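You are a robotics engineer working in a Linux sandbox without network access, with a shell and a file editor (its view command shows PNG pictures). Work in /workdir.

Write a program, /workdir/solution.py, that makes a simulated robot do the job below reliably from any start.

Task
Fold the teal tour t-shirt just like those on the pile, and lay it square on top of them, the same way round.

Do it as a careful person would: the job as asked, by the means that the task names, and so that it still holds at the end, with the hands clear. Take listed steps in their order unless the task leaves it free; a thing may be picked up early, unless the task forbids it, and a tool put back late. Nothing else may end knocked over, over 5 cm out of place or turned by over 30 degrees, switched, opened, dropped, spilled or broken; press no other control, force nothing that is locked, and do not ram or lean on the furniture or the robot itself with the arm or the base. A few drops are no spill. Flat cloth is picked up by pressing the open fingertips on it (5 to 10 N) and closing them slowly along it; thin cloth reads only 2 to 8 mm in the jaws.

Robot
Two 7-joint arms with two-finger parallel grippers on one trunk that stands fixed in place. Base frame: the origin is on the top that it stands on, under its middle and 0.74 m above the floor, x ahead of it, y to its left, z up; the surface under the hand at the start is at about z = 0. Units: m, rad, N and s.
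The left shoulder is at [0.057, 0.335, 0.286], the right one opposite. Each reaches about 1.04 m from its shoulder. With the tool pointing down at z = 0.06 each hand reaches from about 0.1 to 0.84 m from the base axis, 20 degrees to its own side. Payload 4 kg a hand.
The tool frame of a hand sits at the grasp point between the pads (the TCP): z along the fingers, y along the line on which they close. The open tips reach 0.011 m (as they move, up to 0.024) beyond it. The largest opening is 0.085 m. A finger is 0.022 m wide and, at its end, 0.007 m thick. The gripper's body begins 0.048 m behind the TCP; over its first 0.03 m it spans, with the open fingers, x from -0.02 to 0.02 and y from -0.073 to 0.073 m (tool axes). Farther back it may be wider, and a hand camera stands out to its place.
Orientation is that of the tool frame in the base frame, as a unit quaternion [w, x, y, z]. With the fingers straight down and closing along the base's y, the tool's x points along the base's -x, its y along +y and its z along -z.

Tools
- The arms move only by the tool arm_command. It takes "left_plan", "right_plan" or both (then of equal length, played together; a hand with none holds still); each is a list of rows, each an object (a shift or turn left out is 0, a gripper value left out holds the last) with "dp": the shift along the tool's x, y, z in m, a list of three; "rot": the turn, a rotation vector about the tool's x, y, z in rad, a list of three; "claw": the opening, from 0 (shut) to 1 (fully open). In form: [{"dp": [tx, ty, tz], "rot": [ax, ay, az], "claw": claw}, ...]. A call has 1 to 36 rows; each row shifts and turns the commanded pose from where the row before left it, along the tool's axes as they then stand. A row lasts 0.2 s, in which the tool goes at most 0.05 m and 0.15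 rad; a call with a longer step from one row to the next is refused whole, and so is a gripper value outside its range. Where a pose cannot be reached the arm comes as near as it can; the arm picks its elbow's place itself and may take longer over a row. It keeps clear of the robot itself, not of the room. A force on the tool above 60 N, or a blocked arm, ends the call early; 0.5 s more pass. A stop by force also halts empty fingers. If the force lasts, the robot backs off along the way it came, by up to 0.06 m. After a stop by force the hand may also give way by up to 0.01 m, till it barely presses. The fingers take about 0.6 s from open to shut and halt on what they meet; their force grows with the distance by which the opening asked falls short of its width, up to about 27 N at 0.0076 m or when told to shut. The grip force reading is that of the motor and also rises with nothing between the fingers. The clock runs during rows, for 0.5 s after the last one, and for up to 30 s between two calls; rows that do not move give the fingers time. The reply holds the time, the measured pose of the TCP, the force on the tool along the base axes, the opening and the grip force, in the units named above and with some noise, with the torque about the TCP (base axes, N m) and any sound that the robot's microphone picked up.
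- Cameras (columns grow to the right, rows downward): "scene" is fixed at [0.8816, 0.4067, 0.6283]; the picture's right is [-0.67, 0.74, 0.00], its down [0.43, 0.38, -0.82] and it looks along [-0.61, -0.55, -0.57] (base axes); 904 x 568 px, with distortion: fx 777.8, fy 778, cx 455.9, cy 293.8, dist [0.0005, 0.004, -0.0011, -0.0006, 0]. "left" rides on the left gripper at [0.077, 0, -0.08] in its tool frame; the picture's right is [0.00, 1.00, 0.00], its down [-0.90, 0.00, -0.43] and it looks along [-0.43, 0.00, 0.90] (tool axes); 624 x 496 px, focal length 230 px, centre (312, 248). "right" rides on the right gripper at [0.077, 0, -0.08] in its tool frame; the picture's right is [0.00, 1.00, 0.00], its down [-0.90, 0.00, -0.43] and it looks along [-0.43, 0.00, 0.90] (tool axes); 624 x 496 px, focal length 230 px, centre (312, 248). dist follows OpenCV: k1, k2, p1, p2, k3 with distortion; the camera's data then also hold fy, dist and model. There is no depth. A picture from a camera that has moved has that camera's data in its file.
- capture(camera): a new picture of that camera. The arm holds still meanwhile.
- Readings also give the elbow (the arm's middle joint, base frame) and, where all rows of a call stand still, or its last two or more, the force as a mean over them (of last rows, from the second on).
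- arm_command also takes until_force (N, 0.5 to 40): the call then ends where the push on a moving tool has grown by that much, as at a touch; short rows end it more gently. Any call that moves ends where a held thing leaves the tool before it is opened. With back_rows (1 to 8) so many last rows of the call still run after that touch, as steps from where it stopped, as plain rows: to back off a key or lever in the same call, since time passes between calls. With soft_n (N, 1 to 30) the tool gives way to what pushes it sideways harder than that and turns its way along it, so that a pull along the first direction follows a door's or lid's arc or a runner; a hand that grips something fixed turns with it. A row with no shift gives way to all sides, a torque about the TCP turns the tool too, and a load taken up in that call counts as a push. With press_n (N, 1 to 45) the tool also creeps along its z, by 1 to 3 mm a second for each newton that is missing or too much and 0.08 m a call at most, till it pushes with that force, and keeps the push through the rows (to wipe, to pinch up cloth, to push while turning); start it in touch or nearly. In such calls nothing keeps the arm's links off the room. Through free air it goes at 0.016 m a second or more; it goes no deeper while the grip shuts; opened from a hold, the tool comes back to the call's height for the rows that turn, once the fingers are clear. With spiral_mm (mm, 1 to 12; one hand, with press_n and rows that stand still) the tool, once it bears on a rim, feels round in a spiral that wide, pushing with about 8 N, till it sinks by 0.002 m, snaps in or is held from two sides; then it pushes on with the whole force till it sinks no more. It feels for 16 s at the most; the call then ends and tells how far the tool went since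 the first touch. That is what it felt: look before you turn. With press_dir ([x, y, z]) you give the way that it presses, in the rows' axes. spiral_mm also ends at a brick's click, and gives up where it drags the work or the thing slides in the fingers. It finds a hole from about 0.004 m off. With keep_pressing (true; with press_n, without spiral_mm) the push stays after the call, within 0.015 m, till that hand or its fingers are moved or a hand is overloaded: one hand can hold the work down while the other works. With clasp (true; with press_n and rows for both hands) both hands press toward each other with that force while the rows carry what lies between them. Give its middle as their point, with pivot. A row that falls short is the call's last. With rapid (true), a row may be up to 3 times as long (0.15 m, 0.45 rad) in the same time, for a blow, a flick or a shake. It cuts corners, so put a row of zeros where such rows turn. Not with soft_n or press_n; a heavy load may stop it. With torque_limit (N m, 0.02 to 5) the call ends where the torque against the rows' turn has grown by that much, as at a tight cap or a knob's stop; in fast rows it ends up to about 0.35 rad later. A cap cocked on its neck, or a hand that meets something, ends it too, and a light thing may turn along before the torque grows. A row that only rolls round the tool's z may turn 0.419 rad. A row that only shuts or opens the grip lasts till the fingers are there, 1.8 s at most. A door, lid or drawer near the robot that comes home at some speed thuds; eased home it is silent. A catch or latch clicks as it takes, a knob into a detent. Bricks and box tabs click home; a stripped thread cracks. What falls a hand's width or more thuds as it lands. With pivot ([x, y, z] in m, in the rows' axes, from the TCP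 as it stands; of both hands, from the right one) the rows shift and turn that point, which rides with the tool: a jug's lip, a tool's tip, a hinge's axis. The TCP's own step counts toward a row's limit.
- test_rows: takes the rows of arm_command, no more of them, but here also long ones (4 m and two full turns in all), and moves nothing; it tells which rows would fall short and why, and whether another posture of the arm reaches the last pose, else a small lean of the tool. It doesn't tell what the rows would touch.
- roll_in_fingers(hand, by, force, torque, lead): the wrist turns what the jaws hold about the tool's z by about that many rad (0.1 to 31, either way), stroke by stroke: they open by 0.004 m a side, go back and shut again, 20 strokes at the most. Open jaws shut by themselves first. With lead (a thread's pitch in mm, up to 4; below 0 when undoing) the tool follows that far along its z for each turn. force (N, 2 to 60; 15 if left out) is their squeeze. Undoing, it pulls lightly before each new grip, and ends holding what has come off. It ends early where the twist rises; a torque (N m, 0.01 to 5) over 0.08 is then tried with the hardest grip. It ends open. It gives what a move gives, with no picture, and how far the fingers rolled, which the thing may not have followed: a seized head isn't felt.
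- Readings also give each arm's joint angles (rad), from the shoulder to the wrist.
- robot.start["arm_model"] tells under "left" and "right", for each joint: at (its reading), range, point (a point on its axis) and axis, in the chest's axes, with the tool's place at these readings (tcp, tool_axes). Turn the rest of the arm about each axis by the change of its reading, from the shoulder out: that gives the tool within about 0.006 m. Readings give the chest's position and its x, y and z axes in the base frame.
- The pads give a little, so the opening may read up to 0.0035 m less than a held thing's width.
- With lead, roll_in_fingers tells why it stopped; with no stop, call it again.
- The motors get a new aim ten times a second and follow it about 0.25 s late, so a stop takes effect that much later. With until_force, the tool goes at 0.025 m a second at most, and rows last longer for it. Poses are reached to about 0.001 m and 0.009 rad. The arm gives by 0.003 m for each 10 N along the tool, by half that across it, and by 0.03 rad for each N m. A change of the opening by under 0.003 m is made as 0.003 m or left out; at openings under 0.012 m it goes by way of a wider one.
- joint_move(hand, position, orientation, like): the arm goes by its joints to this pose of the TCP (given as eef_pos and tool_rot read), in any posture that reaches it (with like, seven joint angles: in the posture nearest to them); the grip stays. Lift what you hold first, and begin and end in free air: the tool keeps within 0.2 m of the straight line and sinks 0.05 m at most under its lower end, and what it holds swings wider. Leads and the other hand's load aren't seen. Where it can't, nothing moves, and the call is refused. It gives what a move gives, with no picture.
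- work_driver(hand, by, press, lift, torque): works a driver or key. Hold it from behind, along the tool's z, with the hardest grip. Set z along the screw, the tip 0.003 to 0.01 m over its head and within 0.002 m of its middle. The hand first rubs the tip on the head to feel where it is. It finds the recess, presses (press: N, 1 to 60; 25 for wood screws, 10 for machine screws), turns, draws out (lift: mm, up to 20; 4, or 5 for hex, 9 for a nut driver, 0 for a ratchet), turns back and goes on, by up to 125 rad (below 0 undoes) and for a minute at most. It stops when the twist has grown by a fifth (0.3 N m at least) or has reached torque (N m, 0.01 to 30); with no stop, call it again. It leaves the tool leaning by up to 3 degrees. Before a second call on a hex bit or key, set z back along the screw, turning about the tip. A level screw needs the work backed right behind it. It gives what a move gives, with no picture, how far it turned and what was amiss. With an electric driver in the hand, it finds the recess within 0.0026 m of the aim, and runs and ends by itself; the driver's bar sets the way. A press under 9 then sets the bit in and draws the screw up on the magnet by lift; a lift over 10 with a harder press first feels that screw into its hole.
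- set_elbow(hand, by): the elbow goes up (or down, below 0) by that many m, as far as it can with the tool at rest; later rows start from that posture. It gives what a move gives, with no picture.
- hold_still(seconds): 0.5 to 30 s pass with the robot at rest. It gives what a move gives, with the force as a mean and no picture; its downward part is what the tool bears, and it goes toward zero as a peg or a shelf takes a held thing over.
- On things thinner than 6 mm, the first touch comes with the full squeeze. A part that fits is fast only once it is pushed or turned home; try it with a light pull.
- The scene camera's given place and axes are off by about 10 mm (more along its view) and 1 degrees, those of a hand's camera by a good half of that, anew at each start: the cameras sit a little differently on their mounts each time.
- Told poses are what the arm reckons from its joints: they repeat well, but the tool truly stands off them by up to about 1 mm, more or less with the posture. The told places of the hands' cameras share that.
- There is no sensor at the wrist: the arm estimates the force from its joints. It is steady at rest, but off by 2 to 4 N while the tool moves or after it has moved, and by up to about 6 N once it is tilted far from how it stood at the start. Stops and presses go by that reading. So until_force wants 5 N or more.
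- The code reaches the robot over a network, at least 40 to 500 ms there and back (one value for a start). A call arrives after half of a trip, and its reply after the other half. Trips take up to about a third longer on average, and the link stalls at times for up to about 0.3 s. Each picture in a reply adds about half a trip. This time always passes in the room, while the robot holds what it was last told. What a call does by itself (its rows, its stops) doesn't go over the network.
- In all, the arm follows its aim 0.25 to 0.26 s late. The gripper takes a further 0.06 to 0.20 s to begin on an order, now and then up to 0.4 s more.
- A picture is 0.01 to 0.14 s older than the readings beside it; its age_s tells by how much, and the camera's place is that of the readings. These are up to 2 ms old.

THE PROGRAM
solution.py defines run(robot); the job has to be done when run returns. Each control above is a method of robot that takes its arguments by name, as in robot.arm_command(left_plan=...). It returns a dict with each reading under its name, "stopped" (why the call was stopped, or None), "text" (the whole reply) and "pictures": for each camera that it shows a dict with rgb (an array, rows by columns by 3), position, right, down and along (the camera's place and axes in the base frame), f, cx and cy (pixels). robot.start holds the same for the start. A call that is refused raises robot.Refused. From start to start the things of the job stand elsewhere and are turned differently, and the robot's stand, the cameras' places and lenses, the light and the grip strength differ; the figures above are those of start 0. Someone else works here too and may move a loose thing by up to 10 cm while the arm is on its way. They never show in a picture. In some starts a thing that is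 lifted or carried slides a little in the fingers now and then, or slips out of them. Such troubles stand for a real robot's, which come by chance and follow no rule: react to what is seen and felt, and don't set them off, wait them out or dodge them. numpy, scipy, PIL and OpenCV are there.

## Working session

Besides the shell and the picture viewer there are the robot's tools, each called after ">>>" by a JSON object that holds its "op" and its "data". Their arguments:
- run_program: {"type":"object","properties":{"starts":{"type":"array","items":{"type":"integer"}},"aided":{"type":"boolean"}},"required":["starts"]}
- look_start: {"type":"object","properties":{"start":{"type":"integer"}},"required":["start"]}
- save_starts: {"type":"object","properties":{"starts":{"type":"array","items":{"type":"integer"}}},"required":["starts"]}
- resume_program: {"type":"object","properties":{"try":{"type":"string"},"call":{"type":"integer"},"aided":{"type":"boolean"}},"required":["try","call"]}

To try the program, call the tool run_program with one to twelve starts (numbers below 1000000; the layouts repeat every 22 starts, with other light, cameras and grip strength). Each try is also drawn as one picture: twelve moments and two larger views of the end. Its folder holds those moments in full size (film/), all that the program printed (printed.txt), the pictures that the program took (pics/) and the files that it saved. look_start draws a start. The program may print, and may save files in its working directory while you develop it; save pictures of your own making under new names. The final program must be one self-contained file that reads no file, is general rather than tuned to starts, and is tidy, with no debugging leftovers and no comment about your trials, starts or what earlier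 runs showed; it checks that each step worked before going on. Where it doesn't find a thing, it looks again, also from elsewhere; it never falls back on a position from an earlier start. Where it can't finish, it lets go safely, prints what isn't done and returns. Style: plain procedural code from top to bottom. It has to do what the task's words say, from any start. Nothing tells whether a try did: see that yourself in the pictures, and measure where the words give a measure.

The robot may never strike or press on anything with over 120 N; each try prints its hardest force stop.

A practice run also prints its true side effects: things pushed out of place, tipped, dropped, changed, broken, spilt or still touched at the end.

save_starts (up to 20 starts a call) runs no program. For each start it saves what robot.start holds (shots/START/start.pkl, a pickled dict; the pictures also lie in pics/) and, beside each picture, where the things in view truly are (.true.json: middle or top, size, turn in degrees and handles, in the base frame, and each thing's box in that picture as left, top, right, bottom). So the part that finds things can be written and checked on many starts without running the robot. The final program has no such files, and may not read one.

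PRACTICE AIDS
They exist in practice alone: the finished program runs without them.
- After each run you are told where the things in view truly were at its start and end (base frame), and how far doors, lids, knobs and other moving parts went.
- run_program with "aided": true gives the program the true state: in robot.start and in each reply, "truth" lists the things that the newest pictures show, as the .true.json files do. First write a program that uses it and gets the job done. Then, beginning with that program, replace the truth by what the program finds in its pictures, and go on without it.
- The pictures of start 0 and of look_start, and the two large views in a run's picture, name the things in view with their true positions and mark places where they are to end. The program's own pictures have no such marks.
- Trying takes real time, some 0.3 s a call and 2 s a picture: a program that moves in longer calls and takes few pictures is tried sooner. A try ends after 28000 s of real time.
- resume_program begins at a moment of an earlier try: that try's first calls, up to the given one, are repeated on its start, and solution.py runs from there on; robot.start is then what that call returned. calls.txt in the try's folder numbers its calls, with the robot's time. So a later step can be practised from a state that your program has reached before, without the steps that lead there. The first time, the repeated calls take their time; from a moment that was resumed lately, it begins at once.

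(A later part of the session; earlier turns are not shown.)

>>> {"op": "run_program", "data": {"starts": [21,3,19,14,0,2,5,6,11,15,20,4], "aided": true}}

```text
start 21: the program ran to its end; ended at 49 s after 22 calls; force stops 0; side effects: none; picture: runs/005_start21/film.png
truly, at the start (base frame, m): teal tour t-shirt middle [0.622, -0.396, 0.041], its own corners (two of the hem, then the upper outer ends) [[0.484, -0.358, 0.002], [0.621, -0.377, 0.001], [0.539, -0.476, 0.003], [0.549, -0.32, 0.001]], the middle of its top edge [0.762, -0.399, 0.009], 13% lying open; folded tour t-shirt middle [0.536, -0.707, 0.049], turned 94.0 degrees; folded tour t-shirt middle [0.527, -0.709, 0.029], turned 95.0 degrees; folded tour t-shirt middle [0.521, -0.712, 0.009], turned 93.0 degrees
truly, at the end (base frame, m): teal tour t-shirt middle [0.548, -0.321, 0.011], its own corners (two of the hem, then the upper outer ends) [[0.239, -0.327, 0.007], [0.578, -0.384, 0.002], [0.807, -0.229, -0.127], [0.318, -0.324, 0.001]], the middle of its top edge [0.648, -0.337, 0.011], 26% lying open
325, -0.096, -0.237, 0.916, -0.112, 0.972, 0.065]
     T [[0.564, -0.33, 0.823], [0.523, -0.376, 0.477], [0.575, -0.262, 0.191], [0.547, -0.366, 0.809]] [0.6, -0.343, 0.481] 0.06 0.882
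     err {'left': [-0.0013, 0.0006, 0.0006, 0.005], 'right': [0.0006, -0.0008, 0.0004, 0.004]}
snap scene wall 652 t None None
     T [[0.564, -0.33, 0.823], [0.524, -0.376, 0.476], [0.56, -0.261, 0.192], [0.547, -0.366, 0.809]] [0.6, -0.339, 0.481] 0.06 0.882
snap left wall 656 t None None
     T [[0.564, -0.33, 0.824], [0.538, -0.37, 0.473], [0.524, -0.264, 0.194], [0.549, -0.366, 0.809]] [0.605, -0.321, 0.482] 0.05 0.882
lay 17 rows wall 759 t 40.8 None
     l [0.2732, 0.1482, 0.0333] [-3.4, -0.9, -2.5] 0.0 [0.511, 0.709, 0.044, 2.054, -0.316, 0.805, -0.199]
     r [0.2701, -0.3279, 0.0357] [0.8, 0.2, 2.8] 0.0072 [-0.171, 0.686, -0.234, 2.194, 0.185, 0.74, -0.209]
     T [[0.24, -0.328, 0.027], [0.578, -0.384, 0.002], [0.808, -0.229, -0.127], [0.318, -0.324, 0.001]] [0.647, -0.337, 0.012] 0.25 0.078
     err {'left': [0.0032, -0.0018, -0.0017, 0.008], 'right': [0.0001, 0.0021, 0.0007, 0.004]}
go 7 rows wall 793 t 46.0 None
     l [0.4533, 0.1496, 0.6493] [-0.7, -0.1, -0.3] 0.0851 [0.618, 0.274, 0.045, 0.433, 0.25, 2.051, -0.414]
     r [0.4488, -0.2992, 0.6489] [-0.6, -0.6, -0.9] 0.0851 [-0.089, 0.099, -0.276, 0.681, 0.113, 1.927, -0.113]
     T [[0.239, -0.327, 0.007], [0.578, -0.384, 0.002], [0.807, -0.229, -0.127], [0.318, -0.324, 0.001]] [0.648, -0.337, 0.011] 0.26 0.077
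     err {'left': [0.0033, -0.0004, -0.0007, 0.005], 'right': [-0.0012, 0.0008, -0.0011, 0.005]}
snap left wall 796 t None None
     T [[0.239, -0.327, 0.007], [0.578, -0.384, 0.002], [0.807, -0.229, -0.127], [0.318, -0.324, 0.001]] [0.648, -0.337, 0.011] 0.26 0.077
snap right wall 797 t None None
     T [[0.239, -0.327, 0.007], [0.578, -0.384, 0.002], [0.807, -0.229, -0.127], [0.318, -0.324, 0.001]] [0.648, -0.337, 0.011] 0.26 0.077
snap scene wall 800 t None None
     T [[0.239, -0.327, 0.007], [0.578, -0.384, 0.002], [0.807, -0.229, -0.127], [0.318, -0.324, 0.001]] [0.648, -0.337, 0.011] 0.26 0.077
 wall 802 t 49.4 None
     l [0.4533, 0.1496, 0.6493] [-0.7, -0.3, -0.4] 0.0851 [0.618, 0.274, 0.045, 0.433, 0.25, 2.051, -0.414]
     r [0.4487, -0.2993, 0.649] [-0.6, -0.5, -0.9] 0.0851 [-0.089, 0.099, -0.276, 0.681, 0.113, 1.927, -0.113]
     T [[0.239, -0.327, 0.007], [0.578, -0.384, 0.002], [0.807, -0.229, -0.127], [0.318, -0.324, 0.001]] [0.648, -0.337, 0.011] 0.26 0.077
ABS end 1798309049.6971846

start 3: the program ran to its end; ended at 49 s after 21 calls; force stops 0; side effects: w tee on the floor; picture: runs/005_start3/film.png
truly, at the start (base frame, m): teal tour t-shirt middle [0.47, 0.103, 0.041], its own corners (two of the hem, then the upper outer ends) [[0.337, 0.153, 0.002], [0.472, 0.122, 0.001], [0.381, 0.031, 0.003], [0.405, 0.185, 0.001]], the middle of its top edge [0.61, 0.087, 0.009], 13% lying open; folded tour t-shirt middle [0.357, -0.24, 0.049], turned 95.0 degrees; folded tour t-shirt middle [0.348, -0.242, 0.029], turned 97.0 degrees; folded tour t-shirt middle [0.343, -0.246, 0.009], turned 94.0 degrees
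truly, at the end (base frame, m): teal tour t-shirt middle [0.873, 0.356, -0.715], its own corners (two of the hem, then the upper outer ends) [[0.73, 0.187, -0.733], [0.933, 0.265, -0.734], [1.161, 0.529, -0.733], [0.873, 0.223, -0.725]], the middle of its top edge [0.953, 0.372, -0.731], 29% lying open
0.0 [0.808, 0.452, -0.065, 1.602, 0.236, 0.093, -0.213]
     T [[0.513, 0.151, 0.981], [0.47, 0.141, 0.623], [0.526, 0.258, 0.337], [0.47, 0.117, 0.941]] [0.527, 0.171, 0.619] 0.05 1.031
     err {'right': [-0.0005, 0.0011, -0.0002, 0.006]}
spread 16 rows wall 736 t 39.1 None
     l [0.5806, 0.3795, 0.8] [0.1, 0.4, -2.7] 0.0059 [-0.845, 0.087, -0.393, 0.827, -0.749, 1.234, 0.63]
     r [0.5769, -0.3807, 0.7997] [-0.4, -2.8, -0.4] 0.0 [-0.291, 0.052, 0.269, 0.864, -0.859, 1.264, 0.668]
     T [[0.601, 0.374, 0.775], [0.582, 0.329, 0.414], [0.562, 0.377, 0.122], [0.57, 0.33, 0.737]] [0.638, 0.382, 0.409] 0.05 0.826
     err {'left': [0.0006, -0.0005, 0.0, 0.008], 'right': [-0.0031, -0.0007, -0.0003, 0.006]}
snap scene wall 744 t None None
     T [[0.601, 0.374, 0.775], [0.571, 0.341, 0.414], [0.551, 0.406, 0.123], [0.569, 0.331, 0.736]] [0.629, 0.393, 0.409] 0.05 0.826
snap right wall 756 t None None
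     T [[0.601, 0.374, 0.775], [0.568, 0.345, 0.414], [0.578, 0.429, 0.122], [0.567, 0.333, 0.735]] [0.636, 0.384, 0.41] 0.05 0.826
hang2 12 rows wall 846 t 44.7 None
     l [0.8009, 0.2513, 0.5507] [0.1, -1.4, -0.3] 0.0853 [-0.525, 0.724, -0.581, 0.941, -0.995, 0.969, -0.11]
     r [0.4797, -0.1606, 0.9979] [-0.1, -5.3, -0.4] 0.0 [0.044, -0.012, -0.311, 0.515, -0.035, 1.014, 0.012]
     T [[0.73, 0.187, -0.733], [0.933, 0.265, -0.734], [1.161, 0.529, -0.733], [0.873, 0.223, -0.725]] [0.953, 0.372, -0.731] 0.29 -0.672
     err {'left': [0.0009, 0.0013, 0.0007, 0.006], 'right': [-0.0003, -0.0006, -0.0021, 0.003]}
snap left wall 849 t None None
     T [[0.73, 0.187, -0.733], [0.933, 0.265, -0.734], [1.161, 0.529, -0.733], [0.873, 0.223, -0.725]] [0.953, 0.372, -0.731] 0.29 -0.672
snap scene wall 851 t None None
     T [[0.73, 0.187, -0.733], [0.933, 0.265, -0.734], [1.161, 0.529, -0.733], [0.873, 0.223, -0.725]] [0.953, 0.372, -0.731] 0.29 -0.672
go 3 rows wall 856 t 48.4 None
     l [0.46, 0.3005, 0.6189] [0.6, -2.7, 0.0] 0.0853 [-1.051, -0.141, -0.344, 1.433, -1.028, 1.576, -0.316]
     r [0.4798, -0.1606, 0.9979] [0.0, -5.3, 0.1] 0.0 [0.044, -0.01, -0.311, 0.515, -0.035, 1.016, 0.014]
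     T [[0.73, 0.187, -0.733], [0.933, 0.265, -0.734], [1.161, 0.529, -0.733], [0.873, 0.223, -0.725]] [0.953, 0.372, -0.731] 0.29 -0.672
     err {'left': [0.0, 0.0005, -0.0011, 0.005]}
snap left wall 858 t None None
     T [[0.73, 0.187, -0.733], [0.933, 0.265, -0.734], [1.161, 0.529, -0.733], [0.873, 0.223, -0.725]] [0.953, 0.372, -0.731] 0.29 -0.672
ABS end 1798309027.9458258

start 19: the program ran to its end; ended at 42 s after 21 calls; force stops 0; side effects: w tee is still touched; picture: runs/005_start19/film.png
truly, at the start (base frame, m): teal tour t-shirt middle [0.474, 0.072, 0.041], its own corners (two of the hem, then the upper outer ends) [[0.332, 0.086, 0.002], [0.471, 0.09, 0.001], [0.407, -0.021, 0.003], [0.39, 0.135, 0.001]], the middle of its top edge [0.613, 0.093, 0.009], 13% lying open; folded tour t-shirt middle [0.481, -0.296, 0.049], turned 97.0 degrees; folded tour t-shirt middle [0.472, -0.297, 0.029], turned 98.0 degrees; folded tour t-shirt middle [0.467, -0.305, 0.009], turned 96.0 degrees
truly, at the end (base frame, m): teal tour t-shirt middle [0.519, -0.143, 0.586], its own corners (two of the hem, then the upper outer ends) [[0.512, -0.173, 0.999], [0.629, -0.18, 0.628], [0.597, -0.095, 0.27], [0.597, -0.165, 0.475]], the middle of its top edge [0.531, -0.174, 0.329], 8% lying open
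] 0.0032 [0.147, 0.208, -0.881, 1.749, 0.698, 0.312, -0.607]
     T [[0.46, 0.16, 0.418], [0.54, 0.101, 0.446], [0.569, 0.151, 0.7], [0.561, 0.174, 0.667]] [0.494, 0.157, 1.009] 0.06 1.014
     err {'right': [-0.0003, -0.0001, -0.0002, 0.003]}
spread 14 rows wall 658 t 33.6 None
     l [0.58, 0.3618, 0.803] [1.2, -20.6, -1.5] 0.0085 [-0.208, 0.056, 0.337, 0.866, -0.897, 1.265, 0.681]
     r [0.5777, -0.3582, 0.8002] [0.6, 25.5, -1.9] 0.0065 [-1.297, 0.452, -1.969, 0.833, 0.517, 1.148, 0.098]
     T [[0.597, -0.35, 0.788], [0.656, -0.113, 0.535], [0.594, 0.222, 0.542], [0.578, 0.108, 0.565]] [0.597, 0.359, 0.811] 0.15 0.818
     err {'left': [0.0, -0.0182, 0.003, 0.045], 'right': [-0.0023, 0.0218, 0.0002, 0.039]}
snap scene wall 664 t None None
     T [[0.597, -0.35, 0.788], [0.666, -0.097, 0.531], [0.593, 0.222, 0.542], [0.582, 0.107, 0.565]] [0.597, 0.359, 0.811] 0.15 0.818
snap right wall 669 t None None
     T [[0.597, -0.35, 0.788], [0.689, -0.097, 0.539], [0.595, 0.222, 0.542], [0.579, 0.108, 0.565]] [0.597, 0.359, 0.811] 0.17 0.819
hang2 12 rows wall 770 t 39.5 None
     l [0.8026, 0.2819, 0.5456] [1.1, 2.7, -2.6] 0.0851 [-0.267, 0.663, 0.129, 0.953, -1.464, 1.229, -0.019]
     r [0.4895, -0.1822, 1.003] [3.5, 2.0, -1.9] 0.0032 [-0.77, 0.112, -1.532, 0.456, 0.471, 1.052, -0.115]
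     T [[0.512, -0.173, 0.999], [0.614, -0.239, 0.631], [0.57, -0.226, 0.267], [0.57, -0.241, 0.477]] [0.498, -0.286, 0.34] 0.09 1.029
     err {'left': [0.0026, 0.0319, -0.0044, 0.046], 'right': [0.0095, -0.0222, 0.003, 0.038]}
snap left wall 775 t None None
     T [[0.512, -0.173, 0.999], [0.602, -0.263, 0.634], [0.559, -0.269, 0.272], [0.558, -0.275, 0.481]] [0.48, -0.309, 0.346] 0.09 1.029
snap scene wall 779 t None None
     T [[0.512, -0.173, 0.999], [0.604, -0.25, 0.632], [0.567, -0.235, 0.268], [0.56, -0.252, 0.476]] [0.483, -0.27, 0.338] 0.08 1.029
go 3 rows wall 795 t 41.7 None
     l [0.4594, 0.3004, 0.62] [0.7, 1.9, -2.6] 0.0851 [-0.269, -0.162, 0.262, 1.459, -0.894, 1.442, -0.403]
     r [0.4895, -0.182, 1.0029] [3.4, 1.6, -0.5] 0.0032 [-0.766, 0.112, -1.531, 0.456, 0.471, 1.052, -0.115]
     T [[0.512, -0.173, 0.999], [0.625, -0.197, 0.628], [0.592, -0.127, 0.267], [0.591, -0.189, 0.474]] [0.525, -0.202, 0.33] 0.08 1.029
     err {'left': [-0.0006, 0.0004, 0.0, 0.009]}
snap left wall 799 t None None
     T [[0.512, -0.173, 0.999], [0.628, -0.187, 0.628], [0.597, -0.107, 0.269], [0.596, -0.173, 0.475]] [0.531, -0.184, 0.329] 0.08 1.029
ABS end 1798309044.9336405

start 14: the program ran to its end; ended at 11 s after 8 calls; force stops 0; side effects: none; picture: runs/005_start14/film.png
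truly, at the start (base frame, m): teal tour t-shirt middle [0.288, -0.004, 0.041], its own corners (two of the hem, then the upper outer ends) [[0.146, -0.022, 0.002], [0.28, 0.012, 0.001], [0.242, -0.11, 0.003], [0.191, 0.038, 0.001]], the middle of its top edge [0.418, 0.047, 0.009], 13% lying open; folded tour t-shirt middle [0.482, -0.259, 0.049], turned 133.0 degrees; folded tour t-shirt middle [0.469, -0.262, 0.029], turned 134.0 degrees; folded tour t-shirt middle [0.468, -0.268, 0.009], turned 132.0 degrees
truly, at the end (base frame, m): teal tour t-shirt middle [0.288, -0.004, 0.041], its own corners (two of the hem, then the upper outer ends) [[0.146, -0.022, 0.002], [0.28, 0.012, 0.001], [0.242, -0.11, 0.003], [0.191, 0.038, 0.001]], the middle of its top edge [0.418, 0.047, 0.009], 13% lying open
, -0.431, 1.606, 0.138, 1.248, 2.864]
     r [0.4329, -0.1537, 0.3569] [0.0, 0.0, 0.0] 0.0851 [0.03, 0.286, -0.562, 1.407, 0.15, 1.492, 2.557]
     T [[0.146, -0.022, 0.002], [0.28, 0.012, 0.001], [0.242, -0.11, 0.003], [0.191, 0.038, 0.001]] [0.418, 0.047, 0.009] 0.13 0.141
turn 8 rows wall 6 t 4.0 None
     l [0.4498, 0.2501, 0.4998] [-1.1, -0.9, -0.9] 0.0851 [-0.082, -0.08, -0.33, 1.407, 0.082, 1.384, -0.253]
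     r [0.4495, -0.2501, 0.5005] [0.8, 1.0, -3.5] 0.0851 [-0.058, -0.077, -0.309, 1.4, 0.084, 1.393, -0.251]
     T [[0.146, -0.022, 0.002], [0.28, 0.012, 0.001], [0.242, -0.11, 0.003], [0.191, 0.038, 0.001]] [0.418, 0.047, 0.009] 0.13 0.141
     err {'left': [-0.0002, 0.0001, -0.0002, 0.004], 'right': [-0.0005, -0.0001, 0.0005, 0.002]}
snap left wall 8 t None None
     T [[0.146, -0.022, 0.002], [0.28, 0.012, 0.001], [0.242, -0.11, 0.003], [0.191, 0.038, 0.001]] [0.418, 0.047, 0.009] 0.13 0.141
snap right wall 10 t None None
     T [[0.146, -0.022, 0.002], [0.28, 0.012, 0.001], [0.242, -0.11, 0.003], [0.191, 0.038, 0.001]] [0.418, 0.047, 0.009] 0.13 0.141
go 2 rows wall 13 t 7.0 None
     l [0.42, 0.2494, 0.6593] [-0.1, -0.5, -0.7] 0.0851 [0.031, 0.091, -0.391, 0.646, 0.225, 1.991, -0.278]
     r [0.4203, -0.25, 0.6593] [0.1, 1.0, -0.5] 0.0851 [0.047, 0.087, -0.365, 0.649, 0.218, 1.988, -0.271]
     T [[0.146, -0.022, 0.002], [0.28, 0.012, 0.001], [0.242, -0.11, 0.003], [0.191, 0.038, 0.001]] [0.418, 0.047, 0.009] 0.13 0.141
     err {'left': [0.0, -0.0006, -0.0007, 0.002], 'right': [0.0003, 0.0, -0.0007, 0.005]}
snap left wall 15 t None None
     T [[0.146, -0.022, 0.002], [0.28, 0.012, 0.001], [0.242, -0.11, 0.003], [0.191, 0.038, 0.001]] [0.418, 0.047, 0.009] 0.13 0.141
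snap right wall 17 t None None
     T [[0.146, -0.022, 0.002], [0.28, 0.012, 0.001], [0.242, -0.11, 0.003], [0.191, 0.038, 0.001]] [0.418, 0.047, 0.009] 0.13 0.141
go 4 rows wall 20 t 10.4 None
     l [0.6002, 0.1017, 0.5996] [1.4, -0.6, -0.7] 0.0851 [-0.538, 0.684, -1.009, 0.916, -0.658, 1.356, -0.286]
     r [0.4203, -0.2502, 0.6593] [1.0, 0.8, -0.7] 0.0851 [0.049, 0.087, -0.365, 0.649, 0.218, 1.988, -0.269]
     T [[0.146, -0.022, 0.002], [0.28, 0.012, 0.001], [0.242, -0.11, 0.003], [0.191, 0.038, 0.001]] [0.418, 0.047, 0.009] 0.13 0.141
     err {'left': [0.0002, 0.0017, -0.0004, 0.006]}
snap left wall 25 t None None
     T [[0.146, -0.022, 0.002], [0.28, 0.012, 0.001], [0.242, -0.11, 0.003], [0.191, 0.038, 0.001]] [0.418, 0.047, 0.009] 0.13 0.141
ABS end 1798308272.2377079

start 0: the program ran to its end; ended at 5 s after 6 calls; force stops 0; side effects: none; picture: runs/005_start0/film.png
truly, at the start (base frame, m): teal tour t-shirt middle [0.553, -0.042, 0.041], its own corners (two of the hem, then the upper outer ends) [[0.442, -0.131, 0.002], [0.538, -0.032, 0.001], [0.57, -0.156, 0.003], [0.449, -0.057, 0.001]], the middle of its top edge [0.637, 0.07, 0.009], 13% lying open; folded tour t-shirt middle [0.694, -0.292, 0.049], turned 118.0 degrees; folded tour t-shirt middle [0.686, -0.293, 0.029], turned 119.0 degrees; folded tour t-shirt middle [0.687, -0.302, 0.009], turned 116.0 degrees
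truly, at the end (base frame, m): teal tour t-shirt middle [0.553, -0.042, 0.041], its own corners (two of the hem, then the upper outer ends) [[0.442, -0.131, 0.002], [0.538, -0.032, 0.001], [0.57, -0.156, 0.003], [0.449, -0.057, 0.001]], the middle of its top edge [0.637, 0.07, 0.009], 13% lying open
ABS 1798308244.2834215
start wall 0 t 0.0 None
     l [0.4877, 0.2401, 0.3288] [0.0, 0.0, 0.0] 0.0853 [-0.496, 0.553, -1.206, 1.398, 0.513, 1.531, 2.466]
     r [0.4891, -0.2366, 0.2795] [0.0, 0.0, 0.0] 0.0853 [-0.342, 0.463, -0.846, 1.517, 0.351, 1.323, 2.604]
     T [[0.442, -0.131, 0.002], [0.538, -0.032, 0.001], [0.57, -0.156, 0.003], [0.449, -0.057, 0.001]] [0.637, 0.07, 0.009] 0.13 0.141
turn 8 rows wall 5 t 3.6 None
     l [0.4504, 0.2499, 0.5006] [-0.3, -0.9, -0.4] 0.0853 [-0.613, -0.096, -0.771, 1.393, 0.002, 1.382, -0.175]
     r [0.4493, -0.2503, 0.4998] [0.3, -1.0, -1.9] 0.0853 [-0.347, -0.086, -0.559, 1.401, 0.051, 1.382, -0.22]
     T [[0.442, -0.131, 0.002], [0.538, -0.032, 0.001], [0.57, -0.156, 0.003], [0.449, -0.057, 0.001]] [0.637, 0.07, 0.009] 0.13 0.141
     err {'left': [0.0004, -0.0001, 0.0006, 0.004], 'right': [-0.0007, -0.0003, -0.0002, 0.003]}
snap left wall 7 t None None
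     T [[0.442, -0.131, 0.002], [0.538, -0.032, 0.001], [0.57, -0.156, 0.003], [0.449, -0.057, 0.001]] [0.637, 0.07, 0.009] 0.13 0.141
snap right wall 8 t None None
     T [[0.442, -0.131, 0.002], [0.538, -0.032, 0.001], [0.57, -0.156, 0.003], [0.449, -0.057, 0.001]] [0.637, 0.07, 0.009] 0.13 0.141
go 2 rows wall 10 t 5.2 None
     l [0.4197, 0.25, 0.6599] [0.3, -0.8, -1.4] 0.0853 [-0.3, 0.134, -0.913, 0.635, 0.386, 2.011, -0.347]
     r [0.4211, -0.2502, 0.6606] [-1.9, 0.0, -2.0] 0.0853 [-0.143, 0.113, -0.658, 0.63, 0.305, 2.004, -0.309]
     T [[0.442, -0.131, 0.002], [0.538, -0.032, 0.001], [0.57, -0.156, 0.003], [0.449, -0.057, 0.001]] [0.637, 0.07, 0.009] 0.13 0.141
     err {'left': [-0.0003, 0.0, -0.0001, 0.004], 'right': [0.0011, -0.0002, 0.0006, 0.003]}
snap left wall 14 t None None
     T [[0.442, -0.131, 0.002], [0.538, -0.032, 0.001], [0.57, -0.156, 0.003], [0.449, -0.057, 0.001]] [0.637, 0.07, 0.009] 0.13 0.141
snap right wall 15 t None None
     T [[0.442, -0.131, 0.002], [0.538, -0.032, 0.001], [0.57, -0.156, 0.003], [0.449, -0.057, 0.001]] [0.637, 0.07, 0.009] 0.13 0.141
ABS end 1798308259.6730344

start 2: the program ran to its end; ended at 7 s after 6 calls; force stops 0; side effects: none; picture: runs/005_start2/film.png
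truly, at the start (base frame, m): teal tour t-shirt middle [0.279, -0.004, 0.041], its own corners (two of the hem, then the upper outer ends) [[0.189, -0.115, 0.002], [0.262, 0.002, 0.001], [0.32, -0.112, 0.003], [0.181, -0.041, 0.001]], the middle of its top edge [0.338, 0.123, 0.009], 13% lying open; folded tour t-shirt middle [0.524, -0.243, 0.049], turned 123.0 degrees; folded tour t-shirt middle [0.51, -0.241, 0.029], turned 124.0 degrees; folded tour t-shirt middle [0.512, -0.25, 0.009], turned 122.0 degrees
truly, at the end (base frame, m): teal tour t-shirt middle [0.279, -0.004, 0.041], its own corners (two of the hem, then the upper outer ends) [[0.189, -0.115, 0.002], [0.262, 0.002, 0.001], [0.32, -0.112, 0.003], [0.181, -0.041, 0.001]], the middle of its top edge [0.338, 0.123, 0.009], 13% lying open
ABS 1798308172.279999
start wall 0 t 0.0 None
     l [0.4294, 0.1641, 0.3525] [0.0, 0.0, 0.0] 0.0853 [-0.098, 0.293, -0.712, 1.44, 0.192, 1.478, 2.532]
     r [0.3513, -0.135, 0.3774] [0.0, 0.0, 0.0] 0.0853 [0.258, 0.105, -0.372, 1.531, 0.038, 1.515, 2.512]
     T [[0.189, -0.115, 0.002], [0.262, 0.002, 0.001], [0.32, -0.112, 0.003], [0.181, -0.041, 0.001]] [0.338, 0.123, 0.009] 0.13 0.141
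turn 8 rows wall 6 t 3.6 None
     l [0.45, 0.2502, 0.5003] [-0.6, -1.3, -3.4] 0.0853 [-0.246, -0.082, -0.468, 1.4, 0.059, 1.386, -0.234]
     r [0.45, -0.2497, 0.5007] [1.0, -0.1, -0.4] 0.0853 [-0.211, -0.077, -0.447, 1.395, 0.072, 1.391, -0.243]
     T [[0.189, -0.115, 0.002], [0.262, 0.002, 0.001], [0.32, -0.112, 0.003], [0.181, -0.041, 0.001]] [0.338, 0.123, 0.009] 0.13 0.141
     err {'left': [0.0, 0.0002, 0.0003, 0.008], 'right': [0.0, 0.0003, 0.0007, 0.006]}
snap left wall 8 t None None
     T [[0.189, -0.115, 0.002], [0.262, 0.002, 0.001], [0.32, -0.112, 0.003], [0.181, -0.041, 0.001]] [0.338, 0.123, 0.009] 0.13 0.141
snap right wall 10 t None None
     T [[0.189, -0.115, 0.002], [0.262, 0.002, 0.001], [0.32, -0.112, 0.003], [0.181, -0.041, 0.001]] [0.338, 0.123, 0.009] 0.13 0.141
go 2 rows wall 12 t 6.0 None
     l [0.4202, 0.2494, 0.659] [0.1, -1.1, -2.2] 0.0853 [-0.079, 0.103, -0.555, 0.642, 0.272, 1.997, -0.29]
     r [0.4201, -0.2508, 0.6585] [1.5, 0.8, -1.7] 0.0853 [-0.075, 0.094, -0.518, 0.653, 0.243, 1.986, -0.279]
     T [[0.189, -0.115, 0.002], [0.262, 0.002, 0.001], [0.32, -0.112, 0.003], [0.181, -0.041, 0.001]] [0.338, 0.123, 0.009] 0.13 0.141
     err {'left': [0.0002, -0.0006, -0.001, 0.009], 'right': [0.0001, -0.0008, -0.0015, 0.007]}
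snap left wall 16 t None None
     T [[0.189, -0.115, 0.002], [0.262, 0.002, 0.001], [0.32, -0.112, 0.003], [0.181, -0.041, 0.001]] [0.338, 0.123, 0.009] 0.13 0.141
snap right wall 17 t None None
     T [[0.189, -0.115, 0.002], [0.262, 0.002, 0.001], [0.32, -0.112, 0.003], [0.181, -0.041, 0.001]] [0.338, 0.123, 0.009] 0.13 0.141
ABS end 1798308189.7057664

start 5: the program ran to its end; ended at 9 s after 6 calls; force stops 0; side effects: none; picture: runs/005_start5/film.png
truly, at the start (base frame, m): teal tour t-shirt middle [0.402, -0.264, 0.041], its own corners (two of the hem, then the upper outer ends) [[0.271, -0.32, 0.002], [0.39, -0.25, 0.001], [0.387, -0.378, 0.003], [0.298, -0.25, 0.001]], the middle of its top edge [0.513, -0.179, 0.009], 13% lying open; folded tour t-shirt middle [0.613, -0.423, 0.049], turned 143.0 degrees; folded tour t-shirt middle [0.607, -0.429, 0.029], turned 144.0 degrees; folded tour t-shirt middle [0.61, -0.439, 0.009], turned 141.0 degrees
truly, at the end (base frame, m): teal tour t-shirt middle [0.402, -0.264, 0.041], its own corners (two of the hem, then the upper outer ends) [[0.271, -0.32, 0.002], [0.39, -0.25, 0.001], [0.387, -0.378, 0.003], [0.298, -0.25, 0.001]], the middle of its top edge [0.513, -0.179, 0.009], 13% lying open
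ABS 1798308246.391691
start wall 0 t 0.0 None
     l [0.4593, -0.0261, 0.3817] [0.0, 0.0, 0.0] 0.0853 [0.721, 0.565, -0.01, 0.845, 0.005, 1.733, 2.414]
     r [0.4503, -0.5724, 0.3322] [0.0, 0.0, 0.0] 0.0853 [-0.15, 0.387, 0.628, 1.353, -0.227, 1.473, -2.374]
     T [[0.271, -0.32, 0.002], [0.39, -0.25, 0.001], [0.387, -0.378, 0.003], [0.298, -0.25, 0.001]] [0.513, -0.179, 0.009] 0.13 0.141
turn 8 rows wall 6 t 4.5 None
     l [0.4503, 0.2495, 0.4992] [-1.6, -0.1, 2.7] 0.0853 [0.731, -0.101, 0.375, 1.424, 0.183, 1.396, -0.344]
     r [0.4497, -0.2513, 0.4998] [1.0, 0.8, -0.9] 0.0853 [-0.15, -0.082, -0.38, 1.405, 0.07, 1.384, -0.234]
     T [[0.271, -0.32, 0.002], [0.39, -0.25, 0.001], [0.387, -0.378, 0.003], [0.298, -0.25, 0.001]] [0.513, -0.179, 0.009] 0.13 0.141
     err {'left': [0.0003, -0.0005, -0.0008, 0.002], 'right': [-0.0003, -0.0013, -0.0002, 0.002]}
snap left wall 8 t None None
     T [[0.271, -0.32, 0.002], [0.39, -0.25, 0.001], [0.387, -0.378, 0.003], [0.298, -0.25, 0.001]] [0.513, -0.179, 0.009] 0.13 0.141
snap right wall 10 t None None
     T [[0.271, -0.32, 0.002], [0.39, -0.25, 0.001], [0.387, -0.378, 0.003], [0.298, -0.25, 0.001]] [0.513, -0.179, 0.009] 0.13 0.141
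go 2 rows wall 14 t 7.9 None
     l [0.4194, 0.2501, 0.6611] [-0.5, -0.3, 1.6] 0.0853 [0.665, 0.072, 0.412, 0.656, 0.093, 1.99, -0.202]
     r [0.4199, -0.2481, 0.6601] [0.3, 0.5, 0.3] 0.0853 [-0.009, 0.098, -0.459, 0.637, 0.248, 1.998, -0.29]
     T [[0.271, -0.32, 0.002], [0.39, -0.25, 0.001], [0.387, -0.378, 0.003], [0.298, -0.25, 0.001]] [0.513, -0.179, 0.009] 0.13 0.141
     err {'left': [-0.0006, 0.0001, 0.0011, 0.003], 'right': [-0.0001, 0.0019, 0.0001, 0.002]}
snap left wall 16 t None None
     T [[0.271, -0.32, 0.002], [0.39, -0.25, 0.001], [0.387, -0.378, 0.003], [0.298, -0.25, 0.001]] [0.513, -0.179, 0.009] 0.13 0.141
snap right wall 18 t None None
     T [[0.271, -0.32, 0.002], [0.39, -0.25, 0.001], [0.387, -0.378, 0.003], [0.298, -0.25, 0.001]] [0.513, -0.179, 0.009] 0.13 0.141
ABS end 1798308264.354743

start 6: the program ran to its end; ended at 7 s after 6 calls; force stops 0; side effects: none; picture: runs/005_start6/film.png
truly, at the start (base frame, m): teal tour t-shirt middle [0.442, -0.002, 0.041], its own corners (two of the hem, then the upper outer ends) [[0.304, 0.035, 0.002], [0.441, 0.017, 0.001], [0.359, -0.083, 0.003], [0.369, 0.074, 0.001]], the middle of its top edge [0.582, -0.004, 0.009], 13% lying open; folded tour t-shirt middle [0.453, -0.36, 0.049], turned 91.0 degrees; folded tour t-shirt middle [0.444, -0.357, 0.029], turned 92.0 degrees; folded tour t-shirt middle [0.437, -0.36, 0.009], turned 90.0 degrees
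truly, at the end (base frame, m): teal tour t-shirt middle [0.442, -0.002, 0.041], its own corners (two of the hem, then the upper outer ends) [[0.304, 0.035, 0.002], [0.441, 0.017, 0.001], [0.359, -0.083, 0.003], [0.369, 0.074, 0.001]], the middle of its top edge [0.582, -0.004, 0.009], 13% lying open
ABS 1798308172.8675184
start wall 0 t 0.0 None
     l [0.4073, 0.2129, 0.336] [0.0, 0.0, 0.0] 0.0851 [-0.222, 0.187, -0.658, 1.599, 0.117, 1.395, 2.693]
     r [0.3606, -0.107, 0.3514] [0.0, 0.0, 0.0] 0.0851 [0.356, 0.166, -0.337, 1.543, 0.056, 1.442, 2.447]
     T [[0.304, 0.035, 0.002], [0.441, 0.017, 0.001], [0.359, -0.083, 0.003], [0.369, 0.074, 0.001]] [0.582, -0.004, 0.009] 0.13 0.141
turn 8 rows wall 6 t 3.7 None
     l [0.4509, 0.2503, 0.5] [0.5, -1.9, 1.3] 0.0851 [-0.457, -0.089, -0.644, 1.4, 0.03, 1.377, -0.202]
     r [0.45, -0.2507, 0.5006] [-2.8, 0.1, 1.9] 0.0851 [-0.052, -0.082, -0.295, 1.407, 0.077, 1.384, -0.248]
     T [[0.304, 0.035, 0.002], [0.441, 0.017, 0.001], [0.359, -0.083, 0.003], [0.369, 0.074, 0.001]] [0.582, -0.004, 0.009] 0.13 0.141
     err {'left': [0.0009, 0.0003, 0.0, 0.007], 'right': [0.0, -0.0007, 0.0006, 0.006]}
snap left wall 8 t None None
     T [[0.304, 0.035, 0.002], [0.441, 0.017, 0.001], [0.359, -0.083, 0.003], [0.369, 0.074, 0.001]] [0.582, -0.004, 0.009] 0.13 0.141
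snap right wall 10 t None None
     T [[0.304, 0.035, 0.002], [0.441, 0.017, 0.001], [0.359, -0.083, 0.003], [0.369, 0.074, 0.001]] [0.582, -0.004, 0.009] 0.13 0.141
go 2 rows wall 12 t 6.0 None
     l [0.4201, 0.2493, 0.6604] [-1.2, -3.4, -1.4] 0.0851 [-0.201, 0.129, -0.768, 0.621, 0.347, 2.018, -0.328]
     r [0.4204, -0.2482, 0.6599] [0.6, 1.3, 1.2] 0.0851 [0.066, 0.096, -0.367, 0.637, 0.236, 1.998, -0.276]
     T [[0.304, 0.035, 0.002], [0.441, 0.017, 0.001], [0.359, -0.083, 0.003], [0.369, 0.074, 0.001]] [0.582, -0.004, 0.009] 0.13 0.141
     err {'left': [0.0001, -0.0007, 0.0004, 0.004], 'right': [0.0004, 0.0018, -0.0001, 0.008]}
snap left wall 15 t None None
     T [[0.304, 0.035, 0.002], [0.441, 0.017, 0.001], [0.359, -0.083, 0.003], [0.369, 0.074, 0.001]] [0.582, -0.004, 0.009] 0.13 0.141
snap right wall 17 t None None
     T [[0.304, 0.035, 0.002], [0.441, 0.017, 0.001], [0.359, -0.083, 0.003], [0.369, 0.074, 0.001]] [0.582, -0.004, 0.009] 0.13 0.141
ABS end 1798308190.198581

start 11: the program ran to its end; ended at 7 s after 6 calls; force stops 0; side effects: none; picture: runs/005_start11/film.png
truly, at the start (base frame, m): teal tour t-shirt middle [0.366, 0.321, 0.041], its own corners (two of the hem, then the upper outer ends) [[0.249, 0.24, 0.002], [0.352, 0.333, 0.001], [0.375, 0.206, 0.003], [0.261, 0.315, 0.001]], the middle of its top edge [0.459, 0.427, 0.009], 13% lying open; folded tour t-shirt middle [0.622, 0.027, 0.049], turned 122.0 degrees; folded tour t-shirt middle [0.61, 0.03, 0.029], turned 124.0 degrees; folded tour t-shirt middle [0.611, 0.02, 0.009], turned 121.0 degrees
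truly, at the end (base frame, m): teal tour t-shirt middle [0.366, 0.321, 0.041], its own corners (two of the hem, then the upper outer ends) [[0.249, 0.24, 0.002], [0.352, 0.333, 0.001], [0.375, 0.206, 0.003], [0.261, 0.315, 0.001]], the middle of its top edge [0.459, 0.427, 0.009], 13% lying open
ABS 1798308173.0873551
start wall 0 t 0.0 None
     l [0.3903, 0.6012, 0.3157] [0.0, 0.0, 0.0] 0.0853 [-0.471, 0.29, 0.3, 1.496, -0.086, 1.368, -2.367]
     r [0.3748, 0.0371, 0.2783] [0.0, 0.0, 0.0] 0.0853 [0.871, 0.44, 0.017, 1.386, -0.009, 1.316, 2.288]
     T [[0.249, 0.24, 0.002], [0.352, 0.333, 0.001], [0.375, 0.206, 0.003], [0.261, 0.315, 0.001]] [0.459, 0.427, 0.009] 0.13 0.141
turn 8 rows wall 6 t 3.9 None
     l [0.4498, 0.2517, 0.4997] [-1.0, -0.8, 0.2] 0.0853 [-0.452, -0.087, -0.635, 1.396, 0.028, 1.386, -0.194]
     r [0.4498, -0.2501, 0.4998] [1.0, 0.9, -0.8] 0.0853 [1.714, 0.456, 2.225, 1.438, -0.557, 1.559, 0.379]
     T [[0.249, 0.24, 0.002], [0.352, 0.333, 0.001], [0.375, 0.206, 0.003], [0.261, 0.315, 0.001]] [0.459, 0.427, 0.009] 0.13 0.141
     err {'left': [-0.0002, 0.0017, -0.0003, 0.006], 'right': [-0.0002, -0.0001, -0.0002, 0.005]}
snap left wall 8 t None None
     T [[0.249, 0.24, 0.002], [0.352, 0.333, 0.001], [0.375, 0.206, 0.003], [0.261, 0.315, 0.001]] [0.459, 0.427, 0.009] 0.13 0.141
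snap right wall 10 t None None
     T [[0.249, 0.24, 0.002], [0.352, 0.333, 0.001], [0.375, 0.206, 0.003], [0.261, 0.315, 0.001]] [0.459, 0.427, 0.009] 0.13 0.141
go 2 rows wall 12 t 6.7 None
     l [0.4196, 0.2479, 0.6595] [-2.5, -0.4, -0.7] 0.0853 [-0.202, 0.119, -0.763, 0.639, 0.342, 2.004, -0.332]
     r [0.4199, -0.2507, 0.6597] [1.7, -0.6, 0.3] 0.0853 [1.36, 0.264, 1.887, 0.689, -0.517, 2.056, 0.131]
     T [[0.249, 0.24, 0.002], [0.352, 0.333, 0.001], [0.375, 0.206, 0.003], [0.261, 0.315, 0.001]] [0.459, 0.427, 0.009] 0.13 0.141
     err {'left': [-0.0004, -0.0021, -0.0005, 0.005], 'right': [-0.0001, -0.0007, -0.0003, 0.003]}
snap left wall 16 t None None
     T [[0.249, 0.24, 0.002], [0.352, 0.333, 0.001], [0.375, 0.206, 0.003], [0.261, 0.315, 0.001]] [0.459, 0.427, 0.009] 0.13 0.141
snap right wall 18 t None None
     T [[0.249, 0.24, 0.002], [0.352, 0.333, 0.001], [0.375, 0.206, 0.003], [0.261, 0.315, 0.001]] [0.459, 0.427, 0.009] 0.13 0.141
ABS end 1798308190.6364026

start 15: the program ran to its end; ended at 10 s after 6 calls; force stops 0; side effects: none; picture: runs/005_start15/film.png
truly, at the start (base frame, m): teal tour t-shirt middle [0.519, -0.311, 0.041], its own corners (two of the hem, then the upper outer ends) [[0.395, -0.382, 0.002], [0.505, -0.298, 0.001], [0.518, -0.426, 0.003], [0.414, -0.309, 0.001]], the middle of its top edge [0.62, -0.214, 0.009], 13% lying open; folded tour t-shirt middle [0.638, -0.58, 0.049], turned 143.0 degrees; folded tour t-shirt middle [0.633, -0.587, 0.029], turned 144.0 degrees; folded tour t-shirt middle [0.635, -0.597, 0.009], turned 141.0 degrees
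truly, at the end (base frame, m): teal tour t-shirt middle [0.519, -0.311, 0.041], its own corners (two of the hem, then the upper outer ends) [[0.395, -0.382, 0.002], [0.505, -0.298, 0.001], [0.518, -0.426, 0.003], [0.414, -0.309, 0.001]], the middle of its top edge [0.62, -0.214, 0.009], 13% lying open
ABS 1798308254.8360896
start wall 0 t 0.0 None
     l [0.4543, -0.0726, 0.3644] [0.0, 0.0, 0.0] 0.0852 [0.775, 0.648, -0.049, 0.756, 0.03, 1.737, 2.332]
     r [0.4462, -0.4744, 0.2989] [0.0, 0.0, 0.0] 0.0852 [0.293, 0.332, 0.899, 1.6, -0.264, 1.339, -2.499]
     T [[0.395, -0.382, 0.002], [0.505, -0.298, 0.001], [0.518, -0.426, 0.003], [0.414, -0.309, 0.001]] [0.62, -0.214, 0.009] 0.13 0.141
turn 8 rows wall 6 t 4.7 None
     l [0.4514, 0.2483, 0.4989] [0.0, -2.4, -0.3] 0.0852 [0.712, -0.098, 0.356, 1.424, 0.182, 1.393, -0.342]
     r [0.45, -0.2505, 0.5002] [-1.5, 1.7, 0.7] 0.0852 [0.096, -0.082, -0.168, 1.41, 0.096, 1.386, -0.267]
     T [[0.395, -0.382, 0.002], [0.505, -0.298, 0.001], [0.518, -0.426, 0.003], [0.414, -0.309, 0.001]] [0.62, -0.214, 0.009] 0.13 0.141
     err {'left': [0.0014, -0.0017, -0.0011, 0.002], 'right': [0.0, -0.0005, 0.0002, 0.007]}
snap left wall 10 t None None
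     T [[0.395, -0.382, 0.002], [0.505, -0.298, 0.001], [0.518, -0.426, 0.003], [0.414, -0.309, 0.001]] [0.62, -0.214, 0.009] 0.13 0.141
snap right wall 13 t None None
     T [[0.395, -0.382, 0.002], [0.505, -0.298, 0.001], [0.518, -0.426, 0.003], [0.414, -0.309, 0.001]] [0.62, -0.214, 0.009] 0.13 0.141
go 2 rows wall 16 t 8.7 None
     l [0.4192, 0.2512, 0.6608] [-0.7, -1.5, 0.3] 0.0852 [0.642, 0.07, 0.396, 0.66, 0.086, 1.99, -0.201]
     r [0.4197, -0.2489, 0.6592] [-2.6, -0.1, -1.0] 0.0852 [0.175, 0.084, -0.218, 0.651, 0.204, 1.99, -0.267]
     T [[0.395, -0.382, 0.002], [0.505, -0.298, 0.001], [0.518, -0.426, 0.003], [0.414, -0.309, 0.001]] [0.62, -0.214, 0.009] 0.13 0.141
     err {'left': [-0.0008, 0.0012, 0.0008, 0.002], 'right': [-0.0003, 0.0011, -0.0008, 0.006]}
snap left wall 18 t None None
     T [[0.395, -0.382, 0.002], [0.505, -0.298, 0.001], [0.518, -0.426, 0.003], [0.414, -0.309, 0.001]] [0.62, -0.214, 0.009] 0.13 0.141
snap right wall 21 t None None
     T [[0.395, -0.382, 0.002], [0.505, -0.298, 0.001], [0.518, -0.426, 0.003], [0.414, -0.309, 0.001]] [0.62, -0.214, 0.009] 0.13 0.141
ABS end 1798308275.3776708

start 20: the program ran to its end; ended at 6 s after 6 calls; force stops 0; side effects: none; picture: runs/005_start20/film.png
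truly, at the start (base frame, m): teal tour t-shirt middle [0.522, -0.247, 0.041], its own corners (two of the hem, then the upper outer ends) [[0.419, -0.345, 0.002], [0.506, -0.238, 0.001], [0.549, -0.359, 0.003], [0.42, -0.27, 0.001]], the middle of its top edge [0.597, -0.128, 0.009], 13% lying open
truly, at the end (base frame, m): teal tour t-shirt middle [0.522, -0.247, 0.041], its own corners (two of the hem, then the upper outer ends) [[0.419, -0.345, 0.002], [0.506, -0.238, 0.001], [0.549, -0.359, 0.003], [0.42, -0.27, 0.001]], the middle of its top edge [0.597, -0.128, 0.009], 13% lying open
ABS 1798308170.84315
start wall 0 t 0.0 None
     l [0.5434, 0.0167, 0.3172] [0.0, 0.0, 0.0] 0.0852 [0.475, 0.688, -0.243, 0.855, 0.154, 1.614, 2.484]
     r [0.3527, -0.295, 0.3521] [0.0, 0.0, 0.0] 0.0852 [1.92, -0.55, 1.145, 1.778, 0.497, 1.606, 2.321]
     T [[0.419, -0.345, 0.002], [0.506, -0.238, 0.001], [0.549, -0.359, 0.003], [0.42, -0.27, 0.001]] [0.597, -0.128, 0.009] 0.13 0.141
turn 8 rows wall 5 t 3.8 None
     l [0.4499, 0.251, 0.4998] [0.3, 1.1, -0.7] 0.0852 [0.613, -0.099, 0.274, 1.428, 0.169, 1.388, -0.332]
     r [0.4498, -0.25, 0.5] [-1.4, 0.6, -0.2] 0.0852 [0.391, -0.084, 0.084, 1.412, 0.136, 1.396, -0.3]
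     T [[0.419, -0.345, 0.002], [0.506, -0.238, 0.001], [0.549, -0.359, 0.003], [0.42, -0.27, 0.001]] [0.597, -0.128, 0.009] 0.13 0.141
     err {'left': [-0.0001, 0.001, -0.0002, 0.007], 'right': [-0.0002, 0.0, 0.0, 0.004]}
snap left wall 8 t None None
     T [[0.419, -0.345, 0.002], [0.506, -0.238, 0.001], [0.549, -0.359, 0.003], [0.42, -0.27, 0.001]] [0.597, -0.128, 0.009] 0.13 0.141
snap right wall 10 t None None
     T [[0.419, -0.345, 0.002], [0.506, -0.238, 0.001], [0.549, -0.359, 0.003], [0.42, -0.27, 0.001]] [0.597, -0.128, 0.009] 0.13 0.141
go 2 rows wall 12 t 5.7 None
     l [0.421, 0.2486, 0.6611] [-1.0, 0.4, 0.0] 0.0852 [0.569, 0.082, 0.295, 0.641, 0.106, 1.998, -0.209]
     r [0.4189, -0.2508, 0.6604] [-1.1, -1.4, -1.1] 0.0852 [0.396, 0.07, 0.079, 0.66, 0.141, 1.986, -0.236]
     T [[0.419, -0.345, 0.002], [0.506, -0.238, 0.001], [0.549, -0.359, 0.003], [0.42, -0.27, 0.001]] [0.597, -0.128, 0.009] 0.13 0.141
     err {'left': [0.001, -0.0014, 0.0011, 0.008], 'right': [-0.0011, -0.0008, 0.0004, 0.005]}
snap left wall 15 t None None
     T [[0.419, -0.345, 0.002], [0.506, -0.238, 0.001], [0.549, -0.359, 0.003], [0.42, -0.27, 0.001]] [0.597, -0.128, 0.009] 0.13 0.141
snap right wall 17 t None None
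     T [[0.419, -0.345, 0.002], [0.506, -0.238, 0.001], [0.549, -0.359, 0.003], [0.42, -0.27, 0.001]] [0.597, -0.128, 0.009] 0.13 0.141
ABS end 1798308187.6848865

start 4: the program ran to its end; ended at 6 s after 6 calls; force stops 0; side effects: none; picture: runs/005_start4/film.png
truly, at the start (base frame, m): teal tour t-shirt middle [0.571, 0.041, 0.041], its own corners (two of the hem, then the upper outer ends) [[0.437, -0.006, 0.002], [0.56, 0.056, 0.001], [0.549, -0.072, 0.003], [0.468, 0.062, 0.001]], the middle of its top edge [0.688, 0.119, 0.009], 13% lying open; folded tour t-shirt middle [0.787, -0.262, 0.049], turned 144.0 degrees; folded tour t-shirt middle [0.78, -0.268, 0.029], turned 145.0 degrees; folded tour t-shirt middle [0.784, -0.278, 0.009], turned 142.0 degrees
truly, at the end (base frame, m): teal tour t-shirt middle [0.571, 0.041, 0.041], its own corners (two of the hem, then the upper outer ends) [[0.437, -0.006, 0.002], [0.56, 0.056, 0.001], [0.549, -0.072, 0.003], [0.468, 0.062, 0.001]], the middle of its top edge [0.688, 0.119, 0.009], 13% lying open
ABS 1798308169.9138553
start wall 0 t 0.0 None
     l [0.5027, 0.2081, 0.2995] [0.0, 0.0, 0.0] 0.0851 [-0.239, 0.487, -0.817, 1.403, 0.353, 1.4, 2.562]
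     r [0.4831, -0.2489, 0.3004] [0.0, 0.0, 0.0] 0.0851 [-0.524, 0.543, -1.166, 1.491, 0.499, 1.436, 2.485]
     T [[0.437, -0.006, 0.002], [0.56, 0.056, 0.001], [0.549, -0.072, 0.003], [0.468, 0.062, 0.001]] [0.688, 0.119, 0.009] 0.13 0.141
turn 8 rows wall 5 t 3.6 None
     l [0.4494, 0.2497, 0.5002] [-0.4, 0.3, 0.4] 0.0851 [-0.211, -0.08, -0.442, 1.4, 0.066, 1.386, -0.237]
     r [0.4499, -0.2503, 0.4999] [-0.5, -0.7, 1.1] 0.0851 [-0.651, -0.101, -0.799, 1.395, -0.007, 1.382, -0.162]
     T [[0.437, -0.006, 0.002], [0.56, 0.056, 0.001], [0.549, -0.072, 0.003], [0.468, 0.062, 0.001]] [0.688, 0.119, 0.009] 0.13 0.141
     err {'left': [-0.0006, -0.0003, 0.0002, 0.002], 'right': [-0.0001, -0.0003, -0.0001, 0.003]}
snap left wall 7 t None None
     T [[0.437, -0.006, 0.002], [0.56, 0.056, 0.001], [0.549, -0.072, 0.003], [0.468, 0.062, 0.001]] [0.688, 0.119, 0.009] 0.13 0.141
snap right wall 9 t None None
     T [[0.437, -0.006, 0.002], [0.56, 0.056, 0.001], [0.549, -0.072, 0.003], [0.468, 0.062, 0.001]] [0.688, 0.119, 0.009] 0.13 0.141
go 2 rows wall 11 t 5.5 None
     l [0.421, 0.25, 0.6596] [-0.6, 1.0, 1.5] 0.0851 [-0.056, 0.105, -0.52, 0.634, 0.262, 2.0, -0.293]
     r [0.4197, -0.2494, 0.6607] [-1.4, -0.2, 1.2] 0.0851 [-0.309, 0.141, -0.946, 0.627, 0.405, 2.019, -0.351]
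     T [[0.437, -0.006, 0.002], [0.56, 0.056, 0.001], [0.549, -0.072, 0.003], [0.468, 0.062, 0.001]] [0.688, 0.119, 0.009] 0.13 0.141
     err {'left': [0.001, 0.0, -0.0004, 0.002], 'right': [-0.0003, 0.0006, 0.0007, 0.006]}
snap left wall 14 t None None
     T [[0.437, -0.006, 0.002], [0.56, 0.056, 0.001], [0.549, -0.072, 0.003], [0.468, 0.062, 0.001]] [0.688, 0.119, 0.009] 0.13 0.141
snap right wall 16 t None None
     T [[0.437, -0.006, 0.002], [0.56, 0.056, 0.001], [0.549, -0.072, 0.003], [0.468, 0.062, 0.001]] [0.688, 0.119, 0.009] 0.13 0.141
ABS end 1798308185.708281
```

```bash
cd /workdir; grep -H ABS runs/*/printed.txt
```

```text
runs/005_start0/printed.txt:ABS 1798308244.2834215
runs/005_start0/printed.txt:ABS end 1798308259.6730344
runs/005_start11/printed.txt:ABS 1798308173.0873551
runs/005_start11/printed.txt:ABS end 1798308190.6364026
runs/005_start14/printed.txt:ABS 1798308247.6160038
runs/005_start14/printed.txt:ABS end 1798308272.2377079
runs/005_start15/printed.txt:ABS 1798308254.8360896
runs/005_start15/printed.txt:ABS end 1798308275.3776708
runs/005_start19/printed.txt:ABS 1798308246.3122458
runs/005_start19/printed.txt:ABS end 1798309044.9336405
runs/005_start2/printed.txt:ABS 1798308172.279999
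runs/005_start2/printed.txt:ABS end 1798308189.7057664
runs/005_start20/printed.txt:ABS 1798308170.84315
runs/005_start20/printed.txt:ABS end 1798308187.6848865
runs/005_start21/printed.txt:ABS 1798308247.421671
runs/005_start21/printed.txt:ABS end 1798309049.6971846
runs/005_start3/printed.txt:ABS 1798308169.918151
runs/005_start3/printed.txt:ABS end 1798309027.9458258
runs/005_start4/printed.txt:ABS 1798308169.9138553
runs/005_start4/printed.txt:ABS end 1798308185.708281
runs/005_start5/printed.txt:ABS 1798308246.391691
runs/005_start5/printed.txt:ABS end 1798308264.354743
runs/005_start6/printed.txt:ABS 1798308172.8675184
runs/005_start6/printed.txt:ABS end 1798308190.198581
```

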